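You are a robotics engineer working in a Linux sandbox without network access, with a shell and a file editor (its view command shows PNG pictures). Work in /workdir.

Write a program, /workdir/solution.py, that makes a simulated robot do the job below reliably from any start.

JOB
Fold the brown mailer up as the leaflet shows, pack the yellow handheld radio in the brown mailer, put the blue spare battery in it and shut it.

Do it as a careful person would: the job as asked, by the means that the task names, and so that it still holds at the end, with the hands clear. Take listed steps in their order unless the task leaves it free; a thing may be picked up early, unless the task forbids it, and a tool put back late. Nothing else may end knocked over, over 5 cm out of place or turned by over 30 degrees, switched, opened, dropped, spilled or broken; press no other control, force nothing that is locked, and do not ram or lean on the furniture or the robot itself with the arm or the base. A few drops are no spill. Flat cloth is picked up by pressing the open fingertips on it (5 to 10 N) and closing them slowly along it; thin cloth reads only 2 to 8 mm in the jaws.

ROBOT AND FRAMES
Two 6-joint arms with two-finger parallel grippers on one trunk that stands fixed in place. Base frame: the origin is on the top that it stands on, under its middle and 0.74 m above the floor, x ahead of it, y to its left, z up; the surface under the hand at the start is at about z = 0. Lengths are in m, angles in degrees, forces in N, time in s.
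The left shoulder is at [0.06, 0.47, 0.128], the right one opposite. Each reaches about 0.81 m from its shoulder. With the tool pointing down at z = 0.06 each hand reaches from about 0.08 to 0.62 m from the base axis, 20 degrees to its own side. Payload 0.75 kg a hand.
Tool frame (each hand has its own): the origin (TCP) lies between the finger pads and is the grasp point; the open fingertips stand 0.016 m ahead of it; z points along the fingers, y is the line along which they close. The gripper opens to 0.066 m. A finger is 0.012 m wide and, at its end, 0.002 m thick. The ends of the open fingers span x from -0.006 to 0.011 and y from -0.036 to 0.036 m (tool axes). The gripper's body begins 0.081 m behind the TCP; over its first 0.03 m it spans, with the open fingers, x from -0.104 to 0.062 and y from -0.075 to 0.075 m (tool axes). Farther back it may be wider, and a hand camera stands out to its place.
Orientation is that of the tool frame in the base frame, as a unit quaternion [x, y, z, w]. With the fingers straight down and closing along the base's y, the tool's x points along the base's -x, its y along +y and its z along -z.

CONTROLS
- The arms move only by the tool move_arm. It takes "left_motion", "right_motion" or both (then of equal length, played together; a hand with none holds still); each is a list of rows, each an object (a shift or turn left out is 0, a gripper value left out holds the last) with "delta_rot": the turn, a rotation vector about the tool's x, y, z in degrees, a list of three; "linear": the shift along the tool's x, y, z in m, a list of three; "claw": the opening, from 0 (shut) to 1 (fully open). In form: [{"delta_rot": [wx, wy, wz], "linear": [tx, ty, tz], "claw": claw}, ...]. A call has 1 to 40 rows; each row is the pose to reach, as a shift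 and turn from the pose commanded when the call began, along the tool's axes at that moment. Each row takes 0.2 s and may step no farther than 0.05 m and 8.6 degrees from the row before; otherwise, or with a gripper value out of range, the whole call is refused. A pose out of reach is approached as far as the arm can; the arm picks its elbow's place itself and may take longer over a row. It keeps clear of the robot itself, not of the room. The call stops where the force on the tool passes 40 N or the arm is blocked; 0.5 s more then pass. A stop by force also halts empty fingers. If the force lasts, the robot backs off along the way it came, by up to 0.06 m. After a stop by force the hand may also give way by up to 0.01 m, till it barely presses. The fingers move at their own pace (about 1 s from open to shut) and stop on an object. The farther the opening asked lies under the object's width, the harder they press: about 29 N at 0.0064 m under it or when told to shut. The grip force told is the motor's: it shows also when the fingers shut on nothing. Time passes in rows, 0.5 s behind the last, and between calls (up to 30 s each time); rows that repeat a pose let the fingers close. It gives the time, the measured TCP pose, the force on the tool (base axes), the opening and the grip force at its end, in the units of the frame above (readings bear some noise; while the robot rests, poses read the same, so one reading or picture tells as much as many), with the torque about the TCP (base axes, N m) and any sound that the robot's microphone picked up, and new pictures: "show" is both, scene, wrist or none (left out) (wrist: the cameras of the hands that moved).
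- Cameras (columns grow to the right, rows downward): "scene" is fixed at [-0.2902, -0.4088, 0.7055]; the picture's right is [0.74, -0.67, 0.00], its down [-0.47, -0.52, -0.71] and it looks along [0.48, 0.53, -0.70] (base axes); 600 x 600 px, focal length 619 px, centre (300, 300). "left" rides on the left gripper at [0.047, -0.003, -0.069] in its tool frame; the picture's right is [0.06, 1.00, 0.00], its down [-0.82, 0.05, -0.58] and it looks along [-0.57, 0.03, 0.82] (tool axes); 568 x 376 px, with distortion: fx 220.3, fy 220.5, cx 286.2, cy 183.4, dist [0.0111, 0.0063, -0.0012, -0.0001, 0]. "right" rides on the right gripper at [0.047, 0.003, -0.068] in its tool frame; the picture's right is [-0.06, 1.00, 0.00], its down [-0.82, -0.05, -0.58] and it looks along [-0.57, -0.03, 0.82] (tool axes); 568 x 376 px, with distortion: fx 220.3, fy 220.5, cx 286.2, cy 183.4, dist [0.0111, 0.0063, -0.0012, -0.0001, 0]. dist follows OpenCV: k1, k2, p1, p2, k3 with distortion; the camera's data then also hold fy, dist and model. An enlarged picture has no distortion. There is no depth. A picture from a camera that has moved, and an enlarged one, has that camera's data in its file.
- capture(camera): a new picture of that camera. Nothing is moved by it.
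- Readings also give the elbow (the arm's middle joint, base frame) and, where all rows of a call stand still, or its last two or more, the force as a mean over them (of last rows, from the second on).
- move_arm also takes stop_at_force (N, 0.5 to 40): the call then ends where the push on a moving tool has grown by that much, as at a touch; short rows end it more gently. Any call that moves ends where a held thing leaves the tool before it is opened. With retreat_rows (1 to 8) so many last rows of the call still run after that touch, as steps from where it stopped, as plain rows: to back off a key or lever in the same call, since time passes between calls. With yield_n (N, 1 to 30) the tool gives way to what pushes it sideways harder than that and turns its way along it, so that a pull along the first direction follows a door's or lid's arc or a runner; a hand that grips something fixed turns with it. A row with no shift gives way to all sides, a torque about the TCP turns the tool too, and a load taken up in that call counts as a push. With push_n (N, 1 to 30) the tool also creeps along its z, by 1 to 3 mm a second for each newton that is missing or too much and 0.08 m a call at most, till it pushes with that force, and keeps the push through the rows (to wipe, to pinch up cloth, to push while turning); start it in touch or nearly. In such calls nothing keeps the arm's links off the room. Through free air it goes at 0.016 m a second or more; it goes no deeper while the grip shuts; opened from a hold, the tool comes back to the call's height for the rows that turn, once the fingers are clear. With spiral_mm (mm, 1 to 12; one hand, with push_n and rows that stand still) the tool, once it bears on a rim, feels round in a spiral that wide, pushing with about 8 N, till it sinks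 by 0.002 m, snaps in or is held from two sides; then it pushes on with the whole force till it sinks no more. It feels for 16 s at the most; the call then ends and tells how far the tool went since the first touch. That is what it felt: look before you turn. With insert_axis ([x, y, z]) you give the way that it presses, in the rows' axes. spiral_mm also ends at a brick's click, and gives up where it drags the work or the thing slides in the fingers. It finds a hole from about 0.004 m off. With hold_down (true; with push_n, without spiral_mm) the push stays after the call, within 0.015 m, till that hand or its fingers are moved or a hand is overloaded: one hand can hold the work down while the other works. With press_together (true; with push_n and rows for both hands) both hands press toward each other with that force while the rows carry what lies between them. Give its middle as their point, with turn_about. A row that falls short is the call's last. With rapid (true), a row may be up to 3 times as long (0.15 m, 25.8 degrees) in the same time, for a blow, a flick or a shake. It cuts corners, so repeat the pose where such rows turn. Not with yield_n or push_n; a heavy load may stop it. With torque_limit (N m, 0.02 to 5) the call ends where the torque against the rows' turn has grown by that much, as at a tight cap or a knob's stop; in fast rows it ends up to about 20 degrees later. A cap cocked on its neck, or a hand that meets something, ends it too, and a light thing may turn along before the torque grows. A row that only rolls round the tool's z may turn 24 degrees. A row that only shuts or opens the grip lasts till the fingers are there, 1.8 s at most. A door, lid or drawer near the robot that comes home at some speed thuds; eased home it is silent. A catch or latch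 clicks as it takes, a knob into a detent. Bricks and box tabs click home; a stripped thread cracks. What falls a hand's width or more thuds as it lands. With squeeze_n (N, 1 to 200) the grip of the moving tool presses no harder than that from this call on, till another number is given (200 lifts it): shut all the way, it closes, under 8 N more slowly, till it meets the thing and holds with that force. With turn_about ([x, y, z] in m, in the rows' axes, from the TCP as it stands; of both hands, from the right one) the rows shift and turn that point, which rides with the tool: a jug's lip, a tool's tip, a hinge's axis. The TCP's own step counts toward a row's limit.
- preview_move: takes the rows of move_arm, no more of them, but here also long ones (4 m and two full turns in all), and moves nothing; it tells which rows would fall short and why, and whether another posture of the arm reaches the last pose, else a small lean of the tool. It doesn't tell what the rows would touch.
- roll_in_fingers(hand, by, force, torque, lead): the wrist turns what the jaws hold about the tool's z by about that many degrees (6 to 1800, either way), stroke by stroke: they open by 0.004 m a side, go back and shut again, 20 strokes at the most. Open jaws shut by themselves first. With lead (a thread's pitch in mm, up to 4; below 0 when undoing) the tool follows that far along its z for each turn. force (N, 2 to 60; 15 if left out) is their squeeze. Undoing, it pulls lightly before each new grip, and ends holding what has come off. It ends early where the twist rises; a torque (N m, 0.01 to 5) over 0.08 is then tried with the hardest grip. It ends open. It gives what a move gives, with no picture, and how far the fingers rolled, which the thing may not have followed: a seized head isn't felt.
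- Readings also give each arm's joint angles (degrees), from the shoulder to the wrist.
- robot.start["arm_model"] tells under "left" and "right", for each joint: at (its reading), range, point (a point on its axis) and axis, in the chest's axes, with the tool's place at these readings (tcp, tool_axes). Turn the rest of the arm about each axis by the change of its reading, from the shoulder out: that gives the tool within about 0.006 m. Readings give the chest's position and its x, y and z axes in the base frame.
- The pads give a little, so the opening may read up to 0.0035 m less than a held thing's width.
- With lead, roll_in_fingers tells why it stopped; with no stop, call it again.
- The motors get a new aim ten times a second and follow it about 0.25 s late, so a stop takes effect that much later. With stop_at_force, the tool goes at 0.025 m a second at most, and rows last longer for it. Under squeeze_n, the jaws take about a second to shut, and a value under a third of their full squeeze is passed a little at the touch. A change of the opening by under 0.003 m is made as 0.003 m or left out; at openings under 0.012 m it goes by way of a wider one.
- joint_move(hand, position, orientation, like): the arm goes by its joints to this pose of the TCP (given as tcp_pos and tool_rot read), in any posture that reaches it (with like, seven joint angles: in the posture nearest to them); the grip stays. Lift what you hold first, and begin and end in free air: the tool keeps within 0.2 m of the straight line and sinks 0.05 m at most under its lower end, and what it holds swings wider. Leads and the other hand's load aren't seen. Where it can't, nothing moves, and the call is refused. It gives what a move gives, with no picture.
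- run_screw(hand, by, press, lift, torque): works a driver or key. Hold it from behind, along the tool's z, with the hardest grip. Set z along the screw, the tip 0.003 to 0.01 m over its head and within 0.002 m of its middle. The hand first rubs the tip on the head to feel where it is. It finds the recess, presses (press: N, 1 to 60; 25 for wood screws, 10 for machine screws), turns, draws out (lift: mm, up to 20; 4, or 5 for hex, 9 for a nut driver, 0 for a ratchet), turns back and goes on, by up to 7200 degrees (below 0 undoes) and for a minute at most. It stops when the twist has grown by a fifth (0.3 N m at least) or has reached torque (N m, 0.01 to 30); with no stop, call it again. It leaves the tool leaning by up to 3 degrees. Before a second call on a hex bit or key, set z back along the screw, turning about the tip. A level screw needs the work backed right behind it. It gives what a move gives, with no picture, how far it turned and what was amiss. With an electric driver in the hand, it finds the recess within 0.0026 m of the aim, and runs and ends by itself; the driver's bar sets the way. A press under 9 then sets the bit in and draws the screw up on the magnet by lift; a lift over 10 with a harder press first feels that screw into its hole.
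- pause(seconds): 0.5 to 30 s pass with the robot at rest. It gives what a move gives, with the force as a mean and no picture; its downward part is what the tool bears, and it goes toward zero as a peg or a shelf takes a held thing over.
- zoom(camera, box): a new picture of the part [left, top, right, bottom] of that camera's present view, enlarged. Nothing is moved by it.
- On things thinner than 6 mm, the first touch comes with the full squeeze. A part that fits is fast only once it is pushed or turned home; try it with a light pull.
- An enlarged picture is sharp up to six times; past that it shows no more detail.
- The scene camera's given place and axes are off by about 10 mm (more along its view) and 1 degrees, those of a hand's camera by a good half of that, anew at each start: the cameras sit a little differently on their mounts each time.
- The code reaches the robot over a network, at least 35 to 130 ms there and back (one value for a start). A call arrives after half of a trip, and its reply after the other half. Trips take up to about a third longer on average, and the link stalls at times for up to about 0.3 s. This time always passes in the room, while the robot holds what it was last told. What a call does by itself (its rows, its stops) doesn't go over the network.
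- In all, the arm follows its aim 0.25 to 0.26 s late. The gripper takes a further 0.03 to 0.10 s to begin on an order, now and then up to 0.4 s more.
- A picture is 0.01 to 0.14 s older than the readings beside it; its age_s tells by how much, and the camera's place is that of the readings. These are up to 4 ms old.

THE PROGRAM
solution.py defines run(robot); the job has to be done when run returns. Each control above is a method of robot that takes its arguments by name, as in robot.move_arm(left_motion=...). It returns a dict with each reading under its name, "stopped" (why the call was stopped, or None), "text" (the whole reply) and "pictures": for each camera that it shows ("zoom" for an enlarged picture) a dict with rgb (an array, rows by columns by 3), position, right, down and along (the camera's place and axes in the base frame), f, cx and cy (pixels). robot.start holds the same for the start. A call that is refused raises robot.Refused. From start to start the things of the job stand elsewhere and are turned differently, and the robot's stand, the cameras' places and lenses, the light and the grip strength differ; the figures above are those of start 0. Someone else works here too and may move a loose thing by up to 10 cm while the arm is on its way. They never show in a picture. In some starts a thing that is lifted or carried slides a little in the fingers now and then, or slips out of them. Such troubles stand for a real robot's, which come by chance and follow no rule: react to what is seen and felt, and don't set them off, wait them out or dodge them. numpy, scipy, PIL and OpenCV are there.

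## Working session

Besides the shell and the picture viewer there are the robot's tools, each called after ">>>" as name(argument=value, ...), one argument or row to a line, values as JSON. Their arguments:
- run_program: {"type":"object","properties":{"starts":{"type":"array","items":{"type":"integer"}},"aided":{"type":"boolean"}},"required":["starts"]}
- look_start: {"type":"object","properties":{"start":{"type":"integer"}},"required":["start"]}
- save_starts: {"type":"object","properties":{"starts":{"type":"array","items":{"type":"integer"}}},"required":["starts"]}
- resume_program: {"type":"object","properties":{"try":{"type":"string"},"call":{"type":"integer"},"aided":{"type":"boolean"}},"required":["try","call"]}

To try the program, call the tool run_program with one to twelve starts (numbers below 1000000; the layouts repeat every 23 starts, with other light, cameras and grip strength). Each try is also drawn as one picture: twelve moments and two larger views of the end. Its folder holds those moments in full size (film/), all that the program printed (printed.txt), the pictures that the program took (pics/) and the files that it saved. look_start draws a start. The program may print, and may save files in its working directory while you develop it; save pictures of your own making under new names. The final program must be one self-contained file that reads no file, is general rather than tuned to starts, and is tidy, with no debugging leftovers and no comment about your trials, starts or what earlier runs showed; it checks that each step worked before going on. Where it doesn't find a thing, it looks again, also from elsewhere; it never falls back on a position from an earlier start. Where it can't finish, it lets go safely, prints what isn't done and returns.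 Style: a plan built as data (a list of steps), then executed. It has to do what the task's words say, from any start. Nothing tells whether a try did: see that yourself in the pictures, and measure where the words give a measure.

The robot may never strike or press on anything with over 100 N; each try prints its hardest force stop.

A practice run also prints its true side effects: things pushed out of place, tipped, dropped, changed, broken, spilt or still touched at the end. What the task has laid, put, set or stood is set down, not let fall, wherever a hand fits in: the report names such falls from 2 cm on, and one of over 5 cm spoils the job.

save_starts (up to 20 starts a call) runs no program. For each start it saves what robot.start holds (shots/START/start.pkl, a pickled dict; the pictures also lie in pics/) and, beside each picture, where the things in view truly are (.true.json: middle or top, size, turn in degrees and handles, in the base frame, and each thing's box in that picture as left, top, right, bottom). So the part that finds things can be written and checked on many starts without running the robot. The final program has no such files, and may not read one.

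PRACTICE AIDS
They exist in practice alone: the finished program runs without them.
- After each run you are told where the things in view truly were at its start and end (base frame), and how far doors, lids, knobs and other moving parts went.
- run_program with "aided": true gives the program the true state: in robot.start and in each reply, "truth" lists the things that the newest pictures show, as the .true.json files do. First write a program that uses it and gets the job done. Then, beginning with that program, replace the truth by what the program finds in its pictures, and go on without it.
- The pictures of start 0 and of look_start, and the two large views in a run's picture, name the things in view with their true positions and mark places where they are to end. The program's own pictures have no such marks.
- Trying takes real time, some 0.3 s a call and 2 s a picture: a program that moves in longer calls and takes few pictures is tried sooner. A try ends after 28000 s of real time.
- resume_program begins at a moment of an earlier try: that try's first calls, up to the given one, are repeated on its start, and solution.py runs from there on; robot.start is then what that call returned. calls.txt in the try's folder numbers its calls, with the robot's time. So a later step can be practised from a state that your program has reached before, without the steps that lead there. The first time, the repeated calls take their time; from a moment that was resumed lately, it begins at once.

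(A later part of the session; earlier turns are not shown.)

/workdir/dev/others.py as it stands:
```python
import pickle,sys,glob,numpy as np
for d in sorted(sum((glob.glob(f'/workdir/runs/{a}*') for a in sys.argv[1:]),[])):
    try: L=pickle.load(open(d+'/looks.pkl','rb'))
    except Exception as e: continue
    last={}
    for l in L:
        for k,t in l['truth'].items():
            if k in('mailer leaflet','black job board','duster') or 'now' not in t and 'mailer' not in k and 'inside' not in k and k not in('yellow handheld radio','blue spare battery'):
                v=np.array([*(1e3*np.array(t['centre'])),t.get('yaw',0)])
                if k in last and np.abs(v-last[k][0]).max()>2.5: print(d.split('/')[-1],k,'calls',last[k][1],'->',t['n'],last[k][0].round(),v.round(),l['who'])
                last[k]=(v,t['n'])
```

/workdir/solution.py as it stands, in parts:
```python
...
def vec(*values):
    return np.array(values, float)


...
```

```bash
cd /workdir && cat src/40_cell.py; cat dev/dry.py; cat dev/build.py
```

```text
# ---------------------------------------------------------------- the work cell

class Cell:
    """The rig, what is known of the mailer, and the ways of looking at it and taking hold of it."""

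    ZERO_SPREAD = (1.5, 0.6, 0.6, 3.5, 2.0, 4.0)
    MOUNT_SPREAD = (6, 6, 8, 0.5, 0.5, 0.5)
    SCENE_SPREAD = (7, 7, 12, 0.7, 0.7, 0.7)
    GAZES = ((0, 0, 330, 20, 10, 0), (0, 30, 260, 10, -15, -50), (30, 30, 250, 35, 15, 45),
             (-40, 110, 190, 0, -10, 30), (40, 100, 190, 30, 20, -30), (-40, 60, 190, 30, -20, 0))

    def __init__(self, robot):
        self.rig = Rig(robot)
        self.arms = self.rig.arms
        self.mailer = Mailer()
        self.scene_mount = np.zeros(6)
        self.agreement = 0.0
        self.fast = set()               # the panels that the side walls' tabs have made fast

    # Way points

    def tip(self, spot, azimuth, tilt=0.0, slant=0.0, camera=-1, claw=0.0, finger=0, force=(0, 0, 0)):
        """A way point, in the mailer's frame, for the tip of one finger or for the middle between both.

        The fingers close along the azimuth; finger 1 is the one on that side, finger -1 the other. The wrist tilts
        toward the azimuth and slants to the left of it, and the camera is to its left (1) or right (-1).
        """
        R = self.mailer.R @ spin(azimuth * EZ) @ spin(tilt * EY) @ spin(-slant * EX) @ axes(-EZ, camera * EX)
        at = vec(0, camera * finger * (OPENING / 2 * claw + 1), TIP)
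        return Way(self.mailer.at(*spot) - R @ at, R, claw, self.mailer.R @ np.asarray(force, float), at)

    def grip(self, spot, along, camera, claw=0.0, force=(0, 0, 0)):
        """A way point, in the mailer's frame, with the fingertips at a spot, pointing along, and the camera to one side."""
        R = self.mailer.R @ axes(along, np.cross(along, camera))
        return Way(self.mailer.at(*spot) - TIP * R[:, 2], R, claw, self.mailer.R @ np.asarray(force, float))

    def aside(self, hand):
        return Way(vec(270, 380 * SIDE[hand], 220), axes(-EZ, EY))

    def gaze(self, hand, target, distance, lean, pitch, yaw):
        """A way point from which the hand's camera sees the target above the fingers."""
        R = spin(yaw * EZ) @ spin(-SIDE[hand] * lean * EX) @ spin(pitch * EY) @ axes(-EZ, EY)
        return Way(target - R @ (vec(47, 0, -69) + distance * vec(-sin(20), 0, cos(20))), R, claw=1)

    def post(self, hand):
        """A way point clear of the mailer on the hand's own side, looking at it."""
        side, mailer = SIDE[hand], self.mailer
        tall = [side * (y - mailer.place[1]) + 65 for _, y, z in mailer.corners() if z > 150]
        spot = mailer.R.T @ vec(max(0, 210 - mailer.place[0]), side * max([150] + tall), 170)
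        return self.tip(spot, 180 - mailer.place[2], 0, -side * 12, -side, claw=1)

    # Looking

    def view(self, camera):
        picture = self.rig.call("capture", camera=camera)["pictures"][camera]
        return View(picture, self.arms.get(camera), self.scene_mount)

    def calibrate(self):
        """Find the blank, then both arms' joint zeros and the cameras' mounts from views of it."""
        rig, mailer = self.rig, self.mailer
        for hand in HANDS:
            rig.jump(hand, self.aside(hand))
        scene = self.view("scene")
        mailer.place[:] = search_blank([scene], range(-180, 180, 4))
        everything, all_views = loose(self.scene_mount, self.SCENE_SPREAD), [scene]
        fit([scene], mailer, loose(mailer.place, (30, 30, 5)) + everything, (10, 8, 5, 3))
        place = mailer.place.copy()
        for hand, arm in self.arms.items():
            unknowns, views = loose(arm.zero, self.ZERO_SPREAD) + loose(arm.mount, self.MOUNT_SPREAD), []
            for dx, dy, distance, lean, pitch, yaw in self.GAZES:
                target = vec(max(place[0], 130) + 70 + dx, place[1] + SIDE[hand] * dy, 0)
                rig.move({hand: [self.gaze(hand, target, distance, lean, pitch, SIDE[hand] * yaw)]}, speed=150, rest=2)
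                views.append(self.view(hand))
                if len(views) == 1:
                    mailer.place[:] = search_blank(views, place[2] + np.arange(-12, 13, 3))
                fit(views, mailer, loose(mailer.place, (12, 12, 1.5)) + unknowns,
                    (30, 30, 20, 12, 8, 4) if len(views) < 4 else (15, 8, 4), np.r_[place, np.zeros(12)])
            rig.swing({hand: [self.aside(hand)]})
            everything += unknowns
            all_views += views
            place = mailer.place.copy() if hand == "left" else place
        edges = fit(all_views, mailer, loose(mailer.place, (20, 20, 3)) + everything,
                    (25, 15, 8, 5, 3, 3), np.r_[place, np.zeros(30)])
        self.agreement = min(agreement([each]) for each in edges)

    def calibrated(self):
        """Whether every view of the blank has agreed with the others."""
        return self.agreement > 0.3

    def look(self, *panels, also=("front", "back", "lid")):
        """Measure the mailer's place and the folds of these panels, unless they are held or fast."""
        mailer = self.mailer
        views = [self.view(hand) for hand, arm in self.arms.items() if not arm.held] + [self.view("scene")]
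        known = self.fast | {arm.held for arm in self.arms.values()}
        panels = [name for name in NAMES if name in panels + also and name not in known]
        spreads = [10 if name in panels else 0.1 if name in self.fast else 1 for name in NAMES]
        unknowns = loose(mailer.place, (5, 5, 2)) + loose(mailer.folds, spreads)[1:]
        place, folds = mailer.place.copy(), mailer.folds.copy()
        for far in (False, True):
            if far:
                Outline(views, mailer).roam(panels)
            edges = fit(views, mailer, unknowns, (20, 12, 8, 4, 3))
            if Outline(views, mailer).search(panels):
                edges = fit(views, mailer, unknowns, (20, 12, 8, 4, 3))
            if agreement(edges) > 0.18:
                return
            mailer.place[:], mailer.folds[:] = place, folds
        raise Failed("the mailer cannot be made out")

    def folded(self, least):
        """Whether each of these panels is seen to be folded at least so far."""
        self.look(*least)
        return all(self.mailer[name] >= angle for name, angle in least.items())

    def near(self, place, distance, turn):
        off = self.mailer.place - place
        return np.hypot(*off[:2]) < distance and abs(off[2]) < turn

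    def placed(self, place):
        self.look()
        return self.near(place, 30, 18)

    # Taking hold and letting go

    def approach(self, ways):
        """Bring hands from free air to just short of these way points."""
        self.rig.swing({hand: [way.back(70), way.back(12)] for hand, way in ways.items()})

    def leave(self, hands, clear=70):
        """Draw hands back along their fingers."""
        self.rig.move({hand: [self.arms[hand].goal.back(0), self.arms[hand].goal.back(clear)] for hand in hands}, speed=200)

    def retire(self, *hands):
        """Let go and stand clear."""
        for hand in hands:
            self.release(hand)
        self.rig.swing({hand: [self.post(hand)] for hand in hands}, rest=1)

    def bear_down(self, hand, way):
        """Press on the mailer with the shut fingers."""
        arm = self.arms[hand]
        self.rig.swing({hand: [way.back(90), way.back(15)]})
        self.rig.move({hand: [way.back(0), way.but(force=-6 * EZ)]}, speed=50, rest=1)
        self.rig.move({hand: [way.but(arm.miss()[2] * EZ)]})
        arm.hold("floor")

    def take(self, hand, panel, way_to, claw=0.5, thickness=CARD):
        """Look from just short of a panel, then pinch it at the way point that way_to gives."""
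        if self.arms[hand].held == panel:
            return
        self.release(hand)
        self.rig.swing({hand: [way_to().back(100).but(claw=claw)]}, rest=1)
        self.look(panel)
        way = way_to().but(claw=claw, force=(0, 0, 0))
        self.rig.move({hand: [way.back(50)]}, speed=200)
        self.rig.move({hand: [way, way.but(claw=0)]}, speed=60, rest=3)
        self.pinched(hand, panel, thickness)

    def pinched(self, hand, thing, thickness=CARD):
        """Check by their opening that the shut fingers have this thing between them."""
        arm, least = self.arms[hand], max(1, thickness - 5)
        if not least < arm.width < thickness + 3:
            raise Failed(f"the {hand} hand did not get the {thing}; its fingers stand {arm.width:.0f} mm apart")
        arm.hold(thing, least)

    def release(self, hand):
        arm = self.arms[hand]
        if arm.held:
            way = arm.goal.back(0)
            opened = way.but(claw=0.35 if arm.least > 0 else None)
            arm.hold()
            self.rig.move({hand: [way, opened, opened, opened.back(85)]}, speed=150)

    def slide(self, goal):
        """Slide the mailer to a place with the hands that hold it."""
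        if self.near(goal, 5, 2):
            return
        mailer, paths = self.mailer, {hand: [] for hand, arm in self.arms.items() if arm.held}
        begin, origin, turned = mailer.place.copy(), mailer.at(0, 0, 0), mailer.R
        for share, bearing in ((0, 0), (0.25, 0), (0.5, 0), (0.75, 0), (1, 0), (1, 1)):
            mailer.place[:] = begin + share * (goal - begin)
            turn = mailer.R @ turned.T
            for hand, path in paths.items():
                way = self.arms[hand].goal
                path.append(Way(mailer.at(0, 0, 0) + turn @ (way.p - origin), turn @ way.R, way.claw,
                                bearing * turn @ way.force, way.at))
        self.rig.move(paths, speed=90)

    def withdraw(self):
        """From wherever the hands are: open them on the card, draw them out and raise them. A load stays in its hand."""
        self.rig.halt()
        for hand, arm in sorted(self.arms.items(), key=lambda entry: bool(entry[1].held)):
            if arm.held not in LOADS:
                arm.hold()
            way = arm.goal.but(claw=None if arm.held else max(0.35, arm.goal.claw))
            try:
                self.rig.move({hand: [way, way, way.back(70)]})
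            except Failed:
                self.rig.halt()
        for hand, arm in self.arms.items():
            out = arm.goal.p[:2] - arm.points[0, :2]
            spot = arm.points[0, :2] + unit(out) * np.clip(np.linalg.norm(out), 260, 420)
            self.rig.swing({hand: [Way(vec(*spot, 240), axes(-EZ, arm.goal.R[:, 1]))]})

    def recover(self):
        """Get the hands clear and see afresh how the mailer lies."""
        self.withdraw()
        x, y, _ = self.mailer.place
        free = [hand for hand, arm in self.arms.items() if not arm.held]
        targets = {hand: vec(max(x, 150) + 50, SIDE[hand] * max(SIDE[hand] * y + 30, -80), 50) for hand in free}
        self.rig.swing({hand: [self.gaze(hand, target, 300, 20, 0, 0)] for hand, target in targets.items()}, rest=2)
        self.look()
        self.retire(*free)
"""dry.py [-v]: run solution.py kinematically from its STATE; prints joint ranges and clearances per move"""
import sys,pickle
from scipy.spatial import cKDTree
exec(open('/workdir/solution.py').read())
LEAF=[(554,32,-109),(549,48,-103),(562,4,-104),(549,151,-81),(527,134,-82),(581,78,-95),(564,64,-88),(558,29,-99),(554,54,-106),(548,4,-93),(578,130,-89),(545,180,-89),(567,150,-96),(565,-26,-82),(549,144,-73),(575,28,-77),(576,48,-100),(592,76,-87),(545,195,-85),(545,58,-103),(570,116,-99),(549,-5,-108)]
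def leaf(P):
    best=1e9
    for x,y,a in LEAF:
        L=heading(a); D=heading(a+90); up=unit(D*.63+EZ); n=np.cross(L,up); n*=np.sign(-n@D)
        r=P-(vec(x,y,0)-96.5*D); s=np.maximum(0,np.abs(r@L)-210); t=np.maximum(0,np.abs(r@up-157)-157); d=r@n
        best=min(best,np.where((s+t)>0,np.sqrt(s*s+t*t+np.maximum(d,0)**2),d).min())
    return best
def box(lo,hi,s=8):
    g=np.stack(np.meshgrid(*[np.linspace(a,b,max(2,int((b-a)/s)+1)) for a,b in zip(lo,hi)]),-1).reshape(-1,3)
    return g[((g==np.array(lo))|(g==np.array(hi))).any(1)]
PARTS={'rail':box((-22,-75,-111),(22,75,-81)),'mount':box((-104,-25,-125),(0,25,-81)),'cam':box((25,-25,-111),(65,25,-62)),'wrist':box((-35,-35,-225),(35,35,-111),12)}
def cloud(arm,q,claw):
    p,R,pts,_=arm.chain(q+arm.zero); F=[]
    for d in range(18,98,6):
        w=min(28,6+d*.34); t=min(27,2+d*.36)
        for s in(1,-1): F+=[(x,s*(33*claw+y),16-d) for x in np.linspace(-w,w,7) for y in(0,t)]
    C={k:v@R.T+p for k,v in {**PARTS,'finger':np.array(F)}.items()}
    C['arm']=np.array([pts[2]+(pts[4]-pts[2])*k+o for k in np.linspace(0,1,12) for o in np.vstack([np.eye(3),-np.eye(3)])*30])
    return C
G=np.stack(np.meshgrid(np.arange(-120,283,4.),np.arange(-228,229,4.)),-1).reshape(-1,2)
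PP=[(lambda g:np.c_[g,np.full(len(g),1.5)])(G[inside(G,p[3])]) for p in PANELS.values()]
OWN=np.concatenate([[i]*len(p) for i,p in enumerate(PP)])
class Mock:
    def __getattr__(s,k):
        def f(**a):
            if k=='pause': Dev.t+=a['seconds']
            return {'text':'','stopped':None}
        return f
VERB='-v' in sys.argv; last={}
def play(self,aims,**o):
    import inspect
    who=[f.function for f in inspect.stack()[1:7] if f.function not in('move','swing','<module>','<lambda>','w','carry_out')][:2]
    m=Dev.cell.mailer; n=len(next(iter(aims.values()))); best={}; now=np.r_[m.place,m.folds]; was=last.get('m',now); last['m']=now
    Q={h:np.array(LOG[h][-n:] if len(LOG[h])>=n else LOG[h]+LOG[h][-1:]*(n-len(LOG[h]))) if LOG[h] else None for h in aims}
    for i in range(n):
        t=Mailer(); x=was+(now-was)*(i+1)/n if not o.get('rapid') else now; t.place,t.folds=x[:3],x[3:]
        tree=cKDTree(np.vstack([p@R.T+s for p,R,s in zip(PP,*t.frames())]))
        C={h:cloud(a,Q[h][i] if Q.get(h) is not None else a.goal_q,aims[h][i][1] if h in aims else a.goal.claw) for h,a in self.arms.items()}
        A={h:np.vstack(list(c.values())) for h,c in C.items()}
        d={'hands':cKDTree(A['left']).query(A['right'],distance_upper_bound=99)[0].min()}
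        for h,c in C.items():
            d[h[0]+'.post']=np.hypot(A[h][:,0]+.08*A[h][:,2],A[h][:,1]).min()-25; d[h[0]+'.table']=min(v[:,2].min() for k,v in c.items() if k!='finger'); d[h[0]+'.leaflet']=leaf(A[h][::3])-10
            d[h[0]+'.base']=np.where(A[h][:,2]<150,np.hypot(A[h][:,0]-60,np.abs(A[h][:,1])-470)-60,99).min()
            for k,v in c.items():
                dd,ii=tree.query(v,distance_upper_bound=12)
                for j in np.flatnonzero(dd<(4 if k=='finger' else 9)):
                    if k=='finger' and NAMES[OWN[ii[j]]]=='front' and (aims[h][i][1] if h in aims else self.arms[h].goal.claw)<.05: continue
                    if k=='finger' and self.arms[h].held and (NAMES[OWN[ii[j]]]==self.arms[h].held or self.arms[h].held=='floor'): continue
                    key=f"{h[0]}.{k}/{short(NAMES[OWN[ii[j]]])}"; d[key]=min(d.get(key,99),dd[j]-1.5)
        for k,v in d.items(): best[k]=min(best.get(k,99),v)
    bad={k:round(v) for k,v in best.items() if v<15}
    for h in aims:
        a=self.arms[h]; R=np.array([a.aim]+[r[0] for r in aims[h]]); P=[a.chain(q)[:2] for q in R]; k=3 if o.get('rapid') else 1
        if max(np.linalg.norm(b[0]-c[0]) for b,c in zip(P,P[1:]))>48*k or max(np.linalg.norm(turn_of(b[1].T@c[1])) for b,c in zip(P,P[1:]))>8.4*k: pass
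        if R[:,4].min()<20: bad[h[0]+'.wristangle']=round(R[:,4].min())
        if R[:,2].min()<25 or R[:,2].max()>160: bad[h[0]+'.elbow']=(round(R[:,2].min()),round(R[:,2].max()))
        if np.abs(R[:,5]).max()>165: bad[h[0]+'.rotate']=round(np.abs(R[:,5]).max())
        if np.abs(np.diff(R,axis=0)).max()>16: bad[h[0]+'.jstep']=round(np.abs(np.diff(R,axis=0)).max())
        a.aim=R[-1]; a.q=a.goal_q.copy(); a.width=66*a.goal.claw
    for h in LOG: LOG[h].clear()
    Dev.t+=.2*n+.6
    if VERB or bad: print(f'  {Dev.t:.0f}s',*who,n,str(bad).replace("'",""),*([f"{h[0]}{self.arms[h].q.round().astype(int)}" for h in aims] if VERB else []))
LOG={h:[] for h in HANDS}; _af=Arm.aim_for
def af(self,way,q): LOG[self.name].append(q); return _af(self,way,q)
Arm.aim_for=af; _res=restore
def restore(r):
    c,i=_res(r)
    if 'fast' not in c.__dict__:
        c.__class__=Packer; c.fast=set(); c.stack={}; i=1
        for a in c.arms.values(): a.hold()
    return c,i
def _dfind(s,view,floor,middle,reach):
    s.score=1
    if reach==70: return np.r_[Dev.cell.mailer.at(0,16,0)[:2],-20]
    return vec(136,-223,-86) if s is RADIO else vec(60,-221,-90)
Item.find=_dfind; Item.on_table=lambda *a:False; Rig.settle=lambda *a,**k:None
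def _pin(self,hand,thing,thickness=CARD): self.arms[hand].hold(thing,1); self.arms[hand].width=thickness
def _dlook(self,*p,**k):
    if not self.arms['left'].held and not self.arms['right'].held and not self.fast and self.mailer['front']>83: self.mailer['front']=82
Cell.pinched=_pin; Packer.lid_lifted=lambda s:True; Rig.play=play; Cell.view=lambda *a,**k:None; Cell.look=_dlook; DRY=True
run(Mock()); print('time',round(Dev.t))
#!/usr/bin/env python3
"""build.py [final] [exp.py] [checkpoint.pkl] [stop=N]"""
import sys,glob,base64,zlib,pickle
src=''.join(open(f).read() for f in sorted(glob.glob('/workdir/src/[0-8]*.py')))
A=sys.argv[1:]
if 'final' not in A:
    src+=open('/workdir/dev/devtools.py').read()+'\nSTATE={}; TIMES={}\n'
    for a in A:
        if a.endswith('.pkl'):
            raw=open(a,'rb').read(); print('resume: try',a.split('/')[-2],'call',pickle.loads(raw)[0])
            n=pickle.loads(raw)[0]; src+='\nTIMES[%r]=%s\n'%(a,[l.split()[1] for l in open(a.rsplit('/',1)[0]+'/calls.txt') if l.split()[0]==str(n)][0])
            src+='\nSTATE[%r]=%r\n'%(a,base64.b64encode(zlib.compress(raw)).decode())
        if a.startswith('stop='): src+='\nSTOP=%s\n'%a[5:]
        if a.endswith('.py'): src+=open(a).read()
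compile(src,'solution.py','exec')
open('/workdir/solution.py','w').write(src)
```

```bash
cd /workdir && ls runs/082_start61 | head -40; grep -n "==\|##\|!!" runs/082_start61/log.txt | cut -c1-260 | head -60; grep -n -i "out of reach" -r runs/082_start61/printed.txt | head
```

```text
calls.txt
ck_0.pkl
ck_1.pkl
ck_2.pkl
ck_3.pkl
ck_4.pkl
ck_5.pkl
film
film.png
joints.pkl
log.txt
looks.pkl
pics
printed.txt
solution.py
1:== 0 find the blank call 0 t 0 > 
17:== 1 lay the blank ready call 29 t 50 > 
37:== 2 raise the front wall call 56 t 80 > 
60:== 3 lift the lid call 81 t 126 > 
80:== 4 raise the back wall call 104 t 156 > 
109:== 5 fold the right front ear in call 138 t 210 > back=72 bat[73,-270,19,-85,0] mai[157,180,2,-17,0] front=88 Lbe=-1 Lfe=-14 lid=-47 Rbe=-1 Rfe=-14 tuck=1 rad[173,-256,21,-78,0]
114:   !! 144 ["right hand out of reach, approached as far as the arm can: row 4 (row 4: the arm would meet the robot's body; short by 0.004 m and 0.0 degrees)"]
119:## Trouble with the step 'fold the right front ear in': it is not seen to have worked.
136:   !! 176 ["right hand out of reach, approached as far as the arm can: row 4 (row 4: the arm would meet the robot's body; short by 0.011 m and 0.0 degrees)"]
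141:## Trouble with the step 'fold the right front ear in': it is not seen to have worked.
158:   !! 208 ["right hand out of reach, approached as far as the arm can: row 4 (row 4: the arm would meet the robot's body; short by 0.015 m and 0.0 degrees)"]
163:## Trouble with the step 'fold the right front ear in': it is not seen to have worked.
181:   !! 241 ["right hand out of reach, approached as far as the arm can: row 4 (row 4: the arm would meet the robot's body; short by 0.013 m and 0.0 degrees)"]
186:## Trouble with the step 'fold the right front ear in': it is not seen to have worked.
203:   !! 273 ["right hand out of reach, approached as far as the arm can: row 4 (row 4: the arm would meet the robot's body; short by 0.015 m and 0.0 degrees)"]
208:## Trouble with the step 'fold the right front ear in': it is not seen to have worked.
209:== end call 279 t 385.3 back=68 bat[73,-270,19,-85,0] mai[208,136,2,-1,0] front=86 Lbe=-1 Lfe=-13 lid=-48 Rbe=-1 Rfe=-10 tuck=1 rad[173,-256,21,-78,0]
215:## LEFT 18
```

```bash
cd /workdir && sed -n 109,122p runs/082_start61/log.txt | cut -c1-420; sed -n 140,148p runs/082_start61/calls.txt | cut -c1-400; cat dev/devtools.py
```

```text
== 5 fold the right front ear in call 138 t 210 > back=72 bat[73,-270,19,-85,0] mai[157,180,2,-17,0] front=88 Lbe=-1 Lfe=-14 lid=-47 Rbe=-1 Rfe=-14 tuck=1 rad[173,-256,21,-78,0]
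139 slide<bring l[-55,49,30]e[-1,2,-2]F[-2,8,13]w2 > mai[213,137,2,0,0]
140 fold_front_ear~ r[-77,-158,114]e[0,1,1]F[0,-4,0]w0 > 
142 LOOK fold_front_ear [215. 138.   0.]->[215. 139.   0.] back=69 lid=-45 Rfe=-13 101:170/312:542 > 
143 fold_front_ear r[-86,-138,70]e[0,0,1]F[0,-6,0]w0 > 
   !! 144 ["right hand out of reach, approached as far as the arm can: row 4 (row 4: the arm would meet the robot's body; short by 0.004 m and 0.0 degrees)"]
144 fold_front_ear r[-86,-121,21]e[-64,-51,-3]F[-1,-4,1]w0 > 
146 fold_front_ear r[-79,-188,96]e[-58,-57,-3]F[0,-1,-4]w0 > Rfe=-10
148 retire<fold_front_ear~ r[1,-152,172]e[2,-2,2]F[-1,-5,-2]w66 > 
150 LOOK run<_run_code [215. 139.   0.]->[216. 138.   0.] back=70 lid=-47 Rfe=-10 274:472/321:545 OUTLINE+1760 > 
## Trouble with the step 'fold the right front ear in': it is not seen to have worked.
153 withdraw<recover r[-2,-164,242]e[-1,0,1]F[-1,0,-2]w66 > back=70 mai[212,135,2,0,0]
154 withdraw<recover l[-59,71,96]e[0,0,0]F[0,1,-3]w23 > 
155 withdraw<recover~ l[-59,77,222]e[0,0,-2]F[0,3,-3]w23 > 
140 215.8 s move_arm
141 215.9 s capture
142 216.0 s capture
143 217.3 s move_arm
144 218.8 s move_arm
145 222.3 s pause
146 224.4 s move_arm
147 226.7 s move_arm
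148 227.9 s joint_move

# ---- development only
import pickle, base64, zlib, time, builtins, inspect, sys
np.set_printoptions(precision=0,suppress=True,linewidth=250)
_LOG=[None]; DRY=False
def log(*a):
    if DRY or 'NOLOG' in globals(): return builtins.print(*a)
    if _LOG[0] is None: _LOG[0]=open('log.txt','a',buffering=1)
    builtins.print(*a,file=_LOG[0])
def print(*a):
    log('##',*a)
    if not DRY: builtins.print(*a)
class Dev:
    n=0; t=0; T={}; cell=None; pics=0; looks=[]; joints=[]; last={}; reply=None
_call=Rig.call
def _devcall(self,control,**a):
    r=_call(self,control,**a); Dev.n+=1; Dev.t=r.get('time_s',Dev.t)
    if 'left_tcp_pos' in r: Dev.reply=r
    if control=='capture': Dev.pics+=1
    if control in('move_arm','joint_move') and not DRY:
        for h,x in self.arms.items():
            if h+'_motion' in a or a.get('hand')==h:
                Dev.joints.append(dict(n=Dev.n,h=h,who=who(('move','swing','<module>','<lambda>','w','play','call','command')),control=control,rapid=a.get('rapid'),aim=x.aim.copy(),q=x.q.copy(),goal=x.goal_q.copy(),sag=x.sag(x.q),lean=x.lean.copy(),trim=x.trim.copy(),
                    force=x.goal.force.copy(),held=x.held,F=r[h+'_contact_force'],T=r[h+'_ft_torque'],rows=a.get(h+'_motion',[])[-3:]))
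    for t in r.get('truth',[]) or []:
        t['n']=Dev.n; Dev.T[t['name'].replace('brown mailer ','')]=t
    extra=[l[:150] for l in r['text'].split('\n') if l and not l.startswith(('time_s','left_','right_','chest','left joints','right joints','stops so far'))]
    if extra and control in('move_arm','joint_move'): log('   !!',Dev.n,extra)
    return r
Rig.call=_devcall
def short(k): return k.replace('left ','L').replace('right ','R').replace(' wall','').replace(' flap','').replace('lid wing','wing').replace('back ear','be').replace('front ear','fe').replace('wall ','').replace('spine','top')
def truth(every=False):
    o=[]
    for k,t in sorted(Dev.T.items()):
        if 'now' in t: v=round(t['now']); s=f"{short(k)}={v}"; ch=abs(v-Dev.last.get(k,0))>=2
        elif k in('brown mailer','yellow handheld radio','blue spare battery'):
            v=np.array([*(1e3*np.array(t['centre'])),t['yaw']+90*(k[1]=='r'),t['tilt']]).round(); s=k.split()[-1][:3]+str(v.astype(int).tolist()).replace(' ',''); ch=np.abs(v-Dev.last.get(k,v+9)).max()>=2
        else: continue
        if ch or (every and np.any(v)): o.append(s); Dev.last[k]=v
    return ' '.join(o)
def who(skip=('move','swing','<module>','<lambda>','w','carry_out','look','folded','_look')):
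    f=sys._getframe(2); o=[]
    while f and len(o)<2:
        if f.f_code.co_name not in skip: o.append(f.f_code.co_name)
        f=f.f_back
    return '<'.join(o).replace('<run','')
def state(hs):
    c=Dev.cell; o=''
    for h in hs:
        a=c.arms[h]; F=c.mailer.R.T@np.array(Dev.reply[h+'_contact_force']); i=lambda v:','.join(str(int(round(x))) for x in v)
        o+=f" {h[0]}[{i(c.mailer.local(a.point(a.goal.at)))}]e[{i(c.mailer.R.T@a.miss())}]F[{i(F)}]w{a.width:.0f}"
    return o
def logged(name):
    g=getattr(Rig,name)
    def w(self,paths,*a,**k):
        try: return g(self,paths,*a,**k)
        finally:
            if not DRY and Dev.reply: log(f"{Dev.n} {who()}{'~'*(name=='swing')}{state(paths)} > {truth()}")
    setattr(Rig,name,w)
logged('move'); logged('swing')
_view=Cell.view; VIEWS=[]
def view(self,camera):
    v=_view(self,camera); VIEWS.append((Dev.n,camera,v.lens,v.camera())); return v
Cell.view=view
_fit=fit; _E=[]
def fit(*a,**k): _E[:]=_fit(*a,**k); return list(_E)
_search=Outline.search; _S=['']
def search(self,panels):
    b=self.best; r=_search(self,panels); _S[0]=f" OUTLINE+{self.best-b:.0f}" if r else ''; _S.append(panels); del _S[1:-1]; return r
Outline.search=search
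_lk=Cell.look
def _look(self,*panels,**k):
    m=self.mailer; was=m.place.copy(),m.folds.copy(); VIEWS.clear(); _lk(self,*panels,**k); P=_S[-1]
    log(f"{Dev.n} LOOK {who()} {was[0]}->{m.place}",' '.join(f"{short(n)}={m[n]:.0f}" for n in P),'/'.join(f"{e.agreeing().sum()}:{e.expected}" for e in _E)+_S[0],'>',truth())
    Dev.looks.append(dict(n=Dev.n,who=who(),views=list(VIEWS),was=was,now=(m.place.copy(),m.folds.copy()),panels=P,fast=set(self.fast),held={h:a.held for h,a in self.arms.items()},truth={k:dict(t) for k,t in Dev.T.items()}))
Cell.look=_look
_find=Item.find
def find(self,view,floor,middle,reach):
    r=_find(self,view,floor,middle,reach); log(f"{Dev.n} FIND {self.name} {floor} {r} {self.score:.2f} > {truth()}")
    Dev.looks.append(dict(n=Dev.n,who='find',views=VIEWS[-1:],args=(self.name,floor,np.array(middle),reach),now=r,truth={k:dict(t) for k,t in Dev.T.items()})); return r
Item.find=find
def flat(o):
    if isinstance(o,Item): return '@item:'+o.name
    if type(o).__module__==Rig.__module__: return ('@obj',type(o).__name__,flat(o.__dict__))
    if isinstance(o,dict): return {flat(k):flat(v) for k,v in o.items()}
    if isinstance(o,list): return [flat(v) for v in o]
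    return o
def unflat(o):
    if isinstance(o,str) and o.startswith('@item:'): return globals()[o[6:].upper()]
    if isinstance(o,tuple) and len(o)==3 and isinstance(o[0],str) and o[0]=='@obj':
        x=object.__new__(globals()[o[1]]); x.__dict__.update(unflat(o[2])); return x
    if isinstance(o,dict): return {unflat(k):unflat(v) for k,v in o.items()}
    if isinstance(o,list): return [unflat(v) for v in o]
    return o
def checkpoint(index,obj):
    rig=obj.rig; rb=rig.robot; rig.robot=None
    open(f'ck_{index}.pkl','wb').write(pickle.dumps((Dev.n,flat(obj),index))); rig.robot=rb
_co=carry_out
def carry_out(c,step):
    i=[s.name for s in PLAN].index(step.name)
    if not DRY: checkpoint(i,c)
    log(f"== {i} {step.name} call {Dev.n} t {Dev.t:.0f} > {truth(True) if i in(5,9,15,19) else ''}")
    if i>=STOP: return False
    r=_co(c,step)
    if i==0: log('calib',c.mailer.place,'/'.join(f"{e.agreeing().sum()}:{e.expected}" for e in _E),*[a.zero.round(1).tolist() for a in c.arms.values()])
    return r
def restore(robot):
    key=list(STATE)[0]
    if len(STATE)>1:
        key=min(STATE,key=lambda k:abs(TIMES[k]-robot.start['time_s']))
    log('restored',key)
    n,o,*i=pickle.loads(zlib.decompress(base64.b64decode(STATE[key]))); o=unflat(o); o.rig.robot=robot; o.arms=o.rig.arms; [a.__dict__.setdefault(k,v) for a in o.arms.values() for k,v in (('adrift',False),('slack',Arm.FRICTION))]; Dev.n=n; Dev.cell=o
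    return o,(i or [0])[0]
_P=Packer; STOP=99
def run(robot):
    if STATE: c,i=restore(robot)
    else: c,i=_P(robot),0
    Dev.cell=c; left=PLAN[i:]
    try:
        while left and carry_out(c,left[0]): left.pop(0)
        if not DRY: log('== end call',Dev.n,'t',Dev.t,truth(True))
        if STOP==99: c.finish()
        print('LEFT',len(left))
    finally:
        if not DRY: pickle.dump(Dev.looks,open('looks.pkl','wb')); pickle.dump(Dev.joints,open('joints.pkl','wb'))
```

```bash
cd /workdir && cat dev/clear.py; cp -r src tmp/src_v8
cat > /tmp/try_variant.sh <<'EOF'
#!/bin/bash
# yaw x y turn
cd /workdir
python3 dev/build.py runs/082_start61/ck_5.pkl stop=6 >/dev/null
sed -i "s/25 \* (hand == \"left\"), 20/(25 if hand == 'left' else $1), 20/; s/vec(215, 138, 0)/vec($2, $3, $4)/" solution.py
sed 's/if v<15/if v<30/' dev/dry.py > /tmp/dry30.py
echo "--- $@"; python3 /tmp/dry30.py | grep fold_front_ear | cut -c1-260
EOF
chmod +x /tmp/try_variant.sh; /tmp/try_variant.sh 0 215 138 0; /tmp/try_variant.sh 0 230 138 0; /tmp/try_variant.sh -12 225 138 0; /tmp/try_variant.sh -25 215 138 0;  /tmp/try_variant.sh 0 228 125 0
```

```text
"""clear.py run...: least clearance of the recorded hand poses to the leaflets of all layouts"""
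import sys,glob,pickle,json
exec(''.join(open(f).read() for f in sorted(glob.glob('/workdir/src/[0-8]*.py'))))
LEAF=[(554,32,-109),(549,48,-103),(562,4,-104),(549,151,-81),(527,134,-82),(581,78,-95),(564,64,-88),(558,29,-99),(554,54,-106),(548,4,-93),(578,130,-89),(545,180,-89),(567,150,-96),(565,-26,-82),(549,144,-73),(575,28,-77),(576,48,-100),(592,76,-87),(545,195,-85),(545,58,-103),(570,116,-99),(549,-5,-108)]
def leaf(P):
    best=1e9
    for x,y,a in LEAF:
        L=heading(a); D=heading(a+90); up=unit(D*.63+EZ); n=np.cross(L,up); n*=np.sign(-n@D)
        r=P-(vec(x,y,0)-96.5*D); s=np.maximum(0,np.abs(r@L)-210); t=np.maximum(0,np.abs(r@up-157)-157); d=r@n
        best=min(best,np.where((s+t)>0,np.sqrt(s*s+t*t+np.maximum(d,0)**2),d).min())
    return best
def box(lo,hi,s=12):
    g=np.stack(np.meshgrid(*[np.linspace(a,b,max(2,int((b-a)/s)+1)) for a,b in zip(lo,hi)]),-1).reshape(-1,3)
    return g[((g==np.array(lo))|(g==np.array(hi))).any(1)]
PARTS=np.vstack([box((-22,-75,-111),(22,75,-81)),box((-104,-25,-125),(0,25,-81)),box((25,-25,-111),(65,25,-62)),box((-35,-35,-225),(35,35,-111),16),box((-8,-36,-20),(8,36,16))])
def cloud(arm,q):
    p,R,pts,_=arm.chain(q); return np.vstack([PARTS@R.T+p,[pts[2]+(pts[4]-pts[2])*k+o for k in np.linspace(0,1,12) for o in np.vstack([np.eye(3),-np.eye(3)])*30]])
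if __name__=='__main__':
  st=pickle.load(open('/workdir/shots/0/start.pkl','rb')); A={h:Arm(h,st) for h in HANDS}; res={}
  for d in sorted(sum((glob.glob(f'/workdir/runs/{a}*') for a in sys.argv[1:]),[])):
    steps=[(int(l.split('call ')[1].split()[0]),l.split()[1]) for l in open(d+'/log.txt') if l.startswith('== ')]
    last={}; cnt={}
    for j in pickle.load(open(d+'/joints.pkl','rb')):
        h=j['h']; step=[s for n,s in steps if n<j['n']][-1]; k=(step,h,j['who']); 
        c=min(leaf(cloud(A[h],q)) for q in np.linspace(last.get(h,j['q']),j['q'],5)[1:]); last[h]=j['q']
        res[k]=min(res.get(k,999),c)
  for k,v in res.items():
    if v<45: print(*k,round(v))
--- 0 215 138 0
##   5s fold_front_ear 2 {r.post: 15}
##   9s fold_front_ear 15 {hands: 22, r.post: 9, r.finger/Rfe: 1}
##   14s fold_front_ear 7 {hands: 18, r.finger/Rfe: 0}
--- 0 230 138 0
##   6s fold_front_ear 2 {r.post: 30}
##   9s fold_front_ear 15 {hands: 22, r.post: 24, r.finger/Rfe: 1}
##   14s fold_front_ear 7 {hands: 18, r.finger/Rfe: 0}
--- -12 225 138 0
##   6s fold_front_ear 2 {r.post: 28}
##   9s fold_front_ear 15 {hands: 23, r.post: 17, r.finger/Rfe: 1}
##   14s fold_front_ear 7 {hands: 19, r.finger/Rfe: 0}
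--- -25 215 138 0
##   9s fold_front_ear 15 {hands: 20, r.post: 20, r.finger/Rfe: 2}
##   14s fold_front_ear 7 {hands: 16, r.finger/Rfe: 0}
--- 0 228 125 0
##   9s fold_front_ear 15 {hands: 22, r.post: 23, r.finger/Rfe: 1}
##   14s fold_front_ear 7 {hands: 18, r.finger/Rfe: 0}
```

```bash
cd /workdir && sed -i 's/vec(215, 138, 0)/vec(232, 135, 0)/' src/80_plan.py && python3 dev/build.py runs/082_start61/ck_1.pkl >/dev/null && sed 's/if v<15/if v<(28 if "post" in k or "base" in k else 12) and "finger" not in k/' dev/dry.py > /tmp/dry30.py && python3 /tmp/dry30.py | cut -c1-200
```

```text
restored runs/082_start61/ck_1.pkl
== 1 lay the blank ready call 29 t 0 > 
== 2 raise the front wall call 29 t 11 > 
##   36s raise_front 15 {hands: 10}
== 3 lift the lid call 30 t 48 > 
== 4 raise the back wall call 30 t 74 > 
##   96s hold_lid raise_back 14 {r.leaflet: 4, r.mount/tuck: 6, r.cam/Rwing: 7}
##   98s steer_back raise_back 11 {r.mount/tuck: 5, r.cam/Rwing: 6, l.rail/lid: 3}
##   100s steer_back raise_back 4 {r.mount/tuck: 6, r.cam/Rwing: 7}
##   102s release take 6 {r.mount/tuck: 6, r.cam/Rwing: 7}
##   103s take hold_front 4 {r.mount/tuck: 6, r.cam/Rwing: 7}
##   104s take hold_front 2 {r.mount/tuck: 6, r.cam/Rwing: 7}
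##   107s take hold_front 12 {r.mount/tuck: 6, r.cam/Rwing: 7}
##   108s lean_front hold_front 2 {r.mount/tuck: 6, r.cam/Rwing: 7}
##   111s steer_back raise_back 11 {r.mount/tuck: 0, r.cam/Rwing: 3}
##   118s steer_back raise_back 7 {r.mount/tuck: 6, r.cam/Rwing: 7}
##   120s release raise_back 8 {r.mount/tuck: 6, r.cam/Rwing: 7}
== 5 fold the right front ear in call 31 t 122 > 
##   131s fold_front_ear 15 {r.post: 26}
== 6 fold the right back ear in call 32 t 138 > 
##   149s fold_back_ear 16 {r.jstep: 19}
== 7 fold the left front ear in call 33 t 162 > 
== 8 fold the left back ear in call 34 t 189 > 
== 9 lift the right side call 35 t 211 > 
== 10 roll the right side over call 35 t 236 > 
##   264s roll_side 16 {r.cam/lid: 7, r.cam/Rwing: 7}
##   265s roll_side 3 {r.cam/lid: 7, r.cam/Rwing: 7}
##   269s roll_side 16 {r.cam/lid: 7, r.cam/Rwing: 7}
##   270s roll_side 3 {r.cam/lid: 7, r.cam/Rwing: 7}
##   274s roll_side 16 {r.cam/lid: 7, r.cam/Rwing: 7}
##   275s roll_side 4 {r.cam/lid: 7, r.cam/Rwing: 7}
##   277s roll_side 5 {r.cam/lid: 7, r.cam/Rwing: 7}
== 11 lock the right side call 35 t 281 > 
== 12 lift the left side call 35 t 288 > 
== 13 roll the left side over call 35 t 311 > 
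##   331s roll_side 16 {l.cam/Lwing: 5, l.cam/lid: 5}
##   332s roll_side 3 {l.cam/Lwing: 5, l.cam/lid: 5}
##   336s roll_side 16 {l.cam/Lwing: 5, l.cam/lid: 5}
##   337s roll_side 3 {l.cam/Lwing: 5, l.cam/lid: 5}
##   341s roll_side 16 {l.cam/Lwing: 5, l.cam/lid: 5}
##   342s roll_side 4 {l.cam/Lwing: 5, l.cam/lid: 5}
##   344s roll_side 5 {l.cam/Lwing: 5, l.cam/lid: 5}
== 14 lock the left side call 35 t 348 > 
== 15 fold the left wing in call 35 t 355 > 
##   384s fold_wing 18 {l.rail/tuck: 7}
== 16 fold the right wing in call 36 t 389 > 
##   395s take stand_lid 13 {hands: 7}
##   396s stand_lid fold_wing 6 {hands: 8}
##   399s release stand_lid 8 {hands: 8}
##   404s fold_wing 18 {r.rail/tuck: 7}
== 17 fold the tuck flap call 37 t 409 > 
##   422s fold_tuck 13 {l.cam/tuck: 2}
== 18 turn the box for packing call 37 t 428 > 
== 19 pack the radio call 37 t 437 > 
##   455s set_down pack 10 {r.rail/lid: 5}
##   456s set_down pack 4 {r.rail/lid: 5}
== 20 put the spare battery in call 37 t 459 > 
== 21 bring the lid over call 37 t 480 > 
== 22 shut the mailer call 37 t 491 > 
## LEFT 0
## time 515
```

```bash
cd /workdir && sed -n '/== 3 /,/== 4 /p' runs/082_start77/log.txt | cut -c1-300
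```

```text
== 3 lift the lid call 83 t 123 > 
84 take<hold_front~ l[-70,24,125]e[-1,-1,1]F[-1,2,-2]w33 > 
87 LOOK take<hold_front [158. 152. -27.]->[158. 153. -27.] front=83 back=0 lid=-0 116:249/356:467/284:554 > 
88 take<hold_front l[-61,26,76]e[2,1,1]F[-1,-2,2]w33 > 
89 take<hold_front l[-57,26,24]e[0,1,-2]F[1,-2,3]w2 > front=84
90 lean_front<hold_front l[-57,26,24]e[-1,1,-2]F[0,0,5]w2 > front=86
91 slide<bring l[-56,25,24]e[-1,0,-2]F[0,-1,10]w2 > mai[152,148,2,-40,0]
92 lean_front<hold_floor l[-57,25,23]e[-1,0,-2]F[3,-2,6]w2 > front=84
93 release<hold_floor l[-67,26,110]e[-2,1,0]F[0,1,-2]w23 > 
94 bear_down<hold_floor~ l[32,42,22]e[-2,2,4]F[0,-1,2]w8 > 
95 bear_down<hold_floor l[35,40,5]e[-3,0,1]F[-5,0,14]w8 > 
96 bear_down<hold_floor l[35,40,5]e[-3,0,0]F[0,0,14]w7 > 
97 lift_lid~ r[304,-24,80]e[9,1,-4]F[0,-5,0]w66 > 
99 LOOK lift_lid [155. 145. -42.]->[155. 144. -41.] front=87 back=0 lid=-0 111:252/331:543 > 
100 approach<crack~ r[293,-26,10]e[1,-1,-2]F[0,0,2]w66 > 
103 crack<lift_lid r[283,-25,2]e[1,0,1]F[10,1,4]w66 l[35,41,5]e[-3,1,0]F[-3,0,16]w8 > 
104 crack<lift_lid r[276,-26,48]e[0,-1,2]F[8,-3,-2]w66 > back=5 lid=8 tuck=3
105 lift_lid r[123,-28,157]e[-8,-3,-5]F[2,-4,0]w33 > back=0 lid=0
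106 lift_lid r[269,-25,131]e[-4,0,2]F[0,-2,0]w66 > tuck=1
108 LOOK lid_lifted [155. 144. -41.]->[154. 146. -42.] front=88 back=-0 lid=1 125:271/326:539 > 
## Trouble with the step 'lift the lid': it is not seen to have worked.
111 withdraw<recover r[250,-34,203]e[-1,0,-2]F[0,1,-2]w66 > 
112 withdraw<recover l[20,39,70]e[0,-2,-2]F[0,0,-2]w23 > mai[148,152,2,-41,0]
113 withdraw<recover~ l[17,43,225]e[1,3,1]F[-2,0,-2]w23 > 
114 withdraw<recover~ r[267,-109,220]e[0,-1,-4]F[-1,6,2]w66 > 
115 recover~ l[-69,70,235]e[0,1,0]F[2,-1,3]w66 r[82,-105,232]e[-3,-2,-3]F[-1,1,1]w66 > 
118 LOOK recover [154. 146. -42.]->[151. 149. -41.] front=82 back=-1 lid=1 283:334/334:409/290:548 > 
119 retire<recover~ l[-57,152,170]e[-2,1,0]F[1,-1,1]w66 r[144,-76,167]e[1,-2,-3]F[0,-1,2]w66 > 
122 LOOK lid_lifted [151. 149. -41.]->[151. 149. -41.] front=81 back=-1 lid=1 307:439/326:432/325:550 > 
123 bear_down<hold_floor~ l[33,42,18]e[-2,2,0]F[0,0,1]w7 > 
124 bear_down<hold_floor l[36,41,5]e[-2,1,1]F[-6,1,16]w7 > 
125 bear_down<hold_floor l[36,41,5]e[-2,1,0]F[0,0,15]w6 > 
126 lift_lid~ r[299,-28,83]e[3,-3,-1]F[1,-6,0]w66 > 
128 LOOK lift_lid [151. 149. -41.]->[151. 148. -41.] front=84 back=-0 lid=-0 114:257/321:547 > 
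129 approach<crack~ r[289,-27,12]e[-2,-2,0]F[0,0,2]w66 > 
132 crack<lift_lid r[283,-24,2]e[2,1,1]F[12,-7,7]w66 l[36,42,5]e[-2,1,0]F[-3,1,19]w6 > 
133 crack<lift_lid r[277,-24,48]e[0,1,3]F[7,-3,-2]w66 > back=6 lid=8 tuck=3
134 lift_lid r[132,-25,156]e[0,0,-6]F[4,-6,-1]w33 > back=11 lid=73 tuck=5
135 lift_lid r[274,-24,130]e[1,1,1]F[1,0,1]w66 > back=0 lid=31 tuck=1
137 LOOK lid_lifted [152. 147. -41.]->[151. 149. -42.] front=87 back=1 lid=30 114:265/317:539 > 
== 4 raise the back wall call 137 t 188 > 
```

```bash
cd /workdir && python3 dev/build.py runs/082_start61/ck_5.pkl stop=12
```

```text
resume: try 082_start61 call 138
```

>>> resume_program(
  try="082_start61",
  call=138,
  aided=true,
)

```text
start 61: the program ran to its end; ended at 392 s after 107 calls; force stops 0; side effects: none; picture: runs/083_start61/film.png
truly, at the start (base frame, m): brown mailer middle [0.162, 0.095, 0.002], turned -56.0 degrees; yellow handheld radio middle [0.173, -0.256, 0.021], turned -78.0 degrees; brown mailer inside top [0.165, 0.097, 0.003], turned -56.0 degrees; blue spare battery middle [0.073, -0.27, 0.019], turned -85.0 degrees; brown mailer right back ear middle [0.295, 0.05, 0.002], turned to 0.0 degrees (shut 90.0, open 0.0); brown mailer right wall top middle [0.251, -0.037, 0.002], turned to 0.0 degrees (shut 90.0, open 0.0); brown mailer right outer wall middle [0.231, -0.008, 0.002], turned to -0.0 degrees (shut 90.0, open 0.0); brown mailer right inner wall middle [0.271, -0.067, 0.002], turned to 0.0 degrees (shut 90.0, open 0.0); brown mailer right lid wing middle [0.362, 0.105, 0.002], turned to 0.0 degrees (shut 90.0, open 0.0); brown mailer right front ear middle [0.153, -0.045, 0.002], turned to -0.0 degrees (shut 90.0, open 0.0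); brown mailer back wall middle [0.234, 0.143, 0.002], turned to -0.0 degrees (shut 90.0, open 0.0); brown mailer lid middle [0.304, 0.19, 0.002], turned to -0.0 degrees (shut 90.0, open 0.0); brown mailer front wall middle [0.09, 0.047, 0.002], turned to 0.0 degrees (shut 90.0, open 0.0); mailer leaflet middle [0.549, 0.144, 0.133], turned -73.0 degrees; brown mailer tuck flap middle [0.371, 0.236, 0.002], turned to -0.0 degrees (shut 90.0, open 0.0); brown mailer left back ear middle [0.17, 0.235, 0.002], turned to 0.0 degrees (shut 90.0, open 0.0)
truly, at the end (base frame, m): brown mailer middle [0.208, 0.142, 0.002], turned -104.0 degrees; yellow handheld radio middle [0.173, -0.256, 0.021], turned -78.0 degrees; brown mailer inside top [0.212, 0.141, 0.003], turned -104.0 degrees; blue spare battery middle [0.073, -0.27, 0.019], turned -85.0 degrees; brown mailer right lid wing middle [0.274, 0.019, 0.101], turned to 0.2 degrees (shut 90.0, open 0.0); brown mailer right wall top middle [0.187, 0.057, 0.067], turned to 88.5 degrees (shut 90.0, open 0.0); brown mailer left lid wing middle [0.324, 0.22, 0.101], turned to 0.1 degrees (shut 90.0, open 0.0); brown mailer left front ear middle [0.199, 0.236, 0.033], turned to 86.0 degrees (shut 90.0, open 0.0); brown mailer right back ear middle [0.216, 0.05, 0.033], turned to 89.5 degrees (shut 90.0, open 0.0); brown mailer right outer wall middle [0.186, 0.054, 0.034], turned to 89.6 degrees (shut 90.0, open 0.0); brown mailer left back ear middle [0.259, 0.222, 0.033], turned to 86.3 degrees (shut 90.0, open 0.0); brown mailer right inner wall middle [0.188, 0.061, 0.035], turned to 90.8 degrees (shut 90.0, open 0.0); brown mailer left wall top middle [0.247, 0.297, 0.002], turned to -0.0 degrees (shut 90.0, open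 0.0); brown mailer left outer wall middle [0.238, 0.262, 0.002], turned to 0.0 degrees (shut 90.0, open 0.0); brown mailer right front ear middle [0.157, 0.065, 0.033], turned to 89.5 degrees (shut 90.0, open 0.0); brown mailer left inner wall middle [0.255, 0.331, 0.002], turned to -0.0 degrees (shut 90.0, open 0.0)
truly, parts that move: brown mailer right back ear turns from 90 (shut) to 0 (open) degrees: 0 at the start, -3.6 to 146.4 on the way, 89.5 at the end; brown mailer right wall top turns from 90 (shut) to 0 (open) degrees: 0 at the start, 0 to 98.1 on the way, 88.5 at the end; brown mailer right outer wall turns from 90 (shut) to 0 (open) degrees: -0 at the start, -0 to 90.4 on the way, 89.6 at the end; brown mailer right inner wall turns from 90 (shut) to 0 (open) degrees: 0 at the start, -0.1 to 110.2 on the way, 90.8 at the end; brown mailer right lid wing turns from 90 (shut) to 0 (open) degrees: 0 at the start, 0 to 0.3 on the way, 0.2 at the end; brown mailer right front ear turns from 90 (shut) to 0 (open) degrees: -0 at the start, -32.9 to 155.5 on the way, 89.5 at the end; brown mailer back wall turns from 90 (shut) to 0 (open) degrees: -0 at the start, -0.1 to 137.2 on the way, 89.9 at the end; brown mailer lid turns from 90 (shut) to 0 (open) degrees: -0 at the start, -94.5 to 66.1 on the way, -49.6 at the end
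LEFT 11
```

```bash
cd /workdir && sed -n '/== 5 /,/== 7 /p' runs/083_start61/log.txt | cut -c1-220; grep "##\|!!" runs/083_start61/log.txt | cut -c1-200; python3 dev/others.py 083; python3 dev/clear.py 083
```

```text
== 5 fold the right front ear in call 138 t 0 > 
139 slide<bring l[-55,49,30]e[-1,2,-2]F[-2,3,10]w2 > back=71 bat[73,-270,19,-85,0] mai[229,134,2,1,0] front=88 Lfe=-14 lid=-47 Rfe=-13 rad[173,-256,21,-78,0]
140 fold_front_ear~ r[-78,-159,114]e[-1,1,0]F[0,-4,0]w0 > 
142 LOOK fold_front_ear [232. 135.   0.]->[232. 136.   0.] back=68 lid=-44 Rfe=-14 104:170/273:541 > 
143 fold_front_ear r[-86,-138,69]e[0,0,0]F[-1,-5,0]w0 > 
144 fold_front_ear r[-25,-69,24]e[-3,1,1]F[0,-7,0]w0 > mai[231,135,2,2,0] Rfe=155
146 fold_front_ear r[-22,-134,98]e[0,-3,-1]F[0,0,-3]w0 > Rfe=89
147 retire<fold_front_ear~ r[-1,-150,169]e[0,0,-1]F[-3,-4,-1]w66 > 
149 LOOK run<_run_code [232. 136.   0.]->[235. 137.   2.] back=70 lid=-46 Rfe=94 240:451/279:539 > 
== 6 fold the right back ear in call 149 t 229 > 
150 slide<bring l[-57,49,30]e[-1,2,-2]F[-2,2,6]w2 > mai[215,126,2,-15,0]
151 take<fold_back_ear~ r[96,-180,108]e[1,0,0]F[2,5,0]w30 > 
153 LOOK take<fold_back_ear [220. 128. -15.]->[219. 128. -15.] back=71 lid=-49 Rbe=-1 134:425/304:524 > 
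154 take<fold_back_ear r[79,-151,71]e[0,0,0]F[-1,-4,1]w30 > 
155 take<fold_back_ear r[65,-120,33]e[0,1,0]F[-1,-7,3]w2 > Rbe=-2
156 fold_back_ear r[27,-89,38]e[3,-2,-1]F[0,-8,-1]w6 > back=78 Rbe=85
157 fold_back_ear r[39,-61,35]e[-5,-5,-1]F[0,-10,4]w4 > mai[214,125,2,-17,0] Rbe=146
159 fold_back_ear r[30,-87,42]e[0,0,-1]F[1,10,-2]w2 > back=71 mai[216,126,2,-16,1] Rbe=89
160 release<fold_back_ear r[50,-88,124]e[0,0,-1]F[-2,-8,-2]w23 > lid=-49 Rbe=85
162 LOOK run<_run_code [219. 128. -15.]->[220. 127. -16.] back=70 lid=-48 Rbe=82 152:217/262:522 > 
== 7 fold the left front ear in call 162 t 256 > 
   !! 229 ['heard: click, click']
## LEFT 11
8 left take<fold_back_ear 31
```

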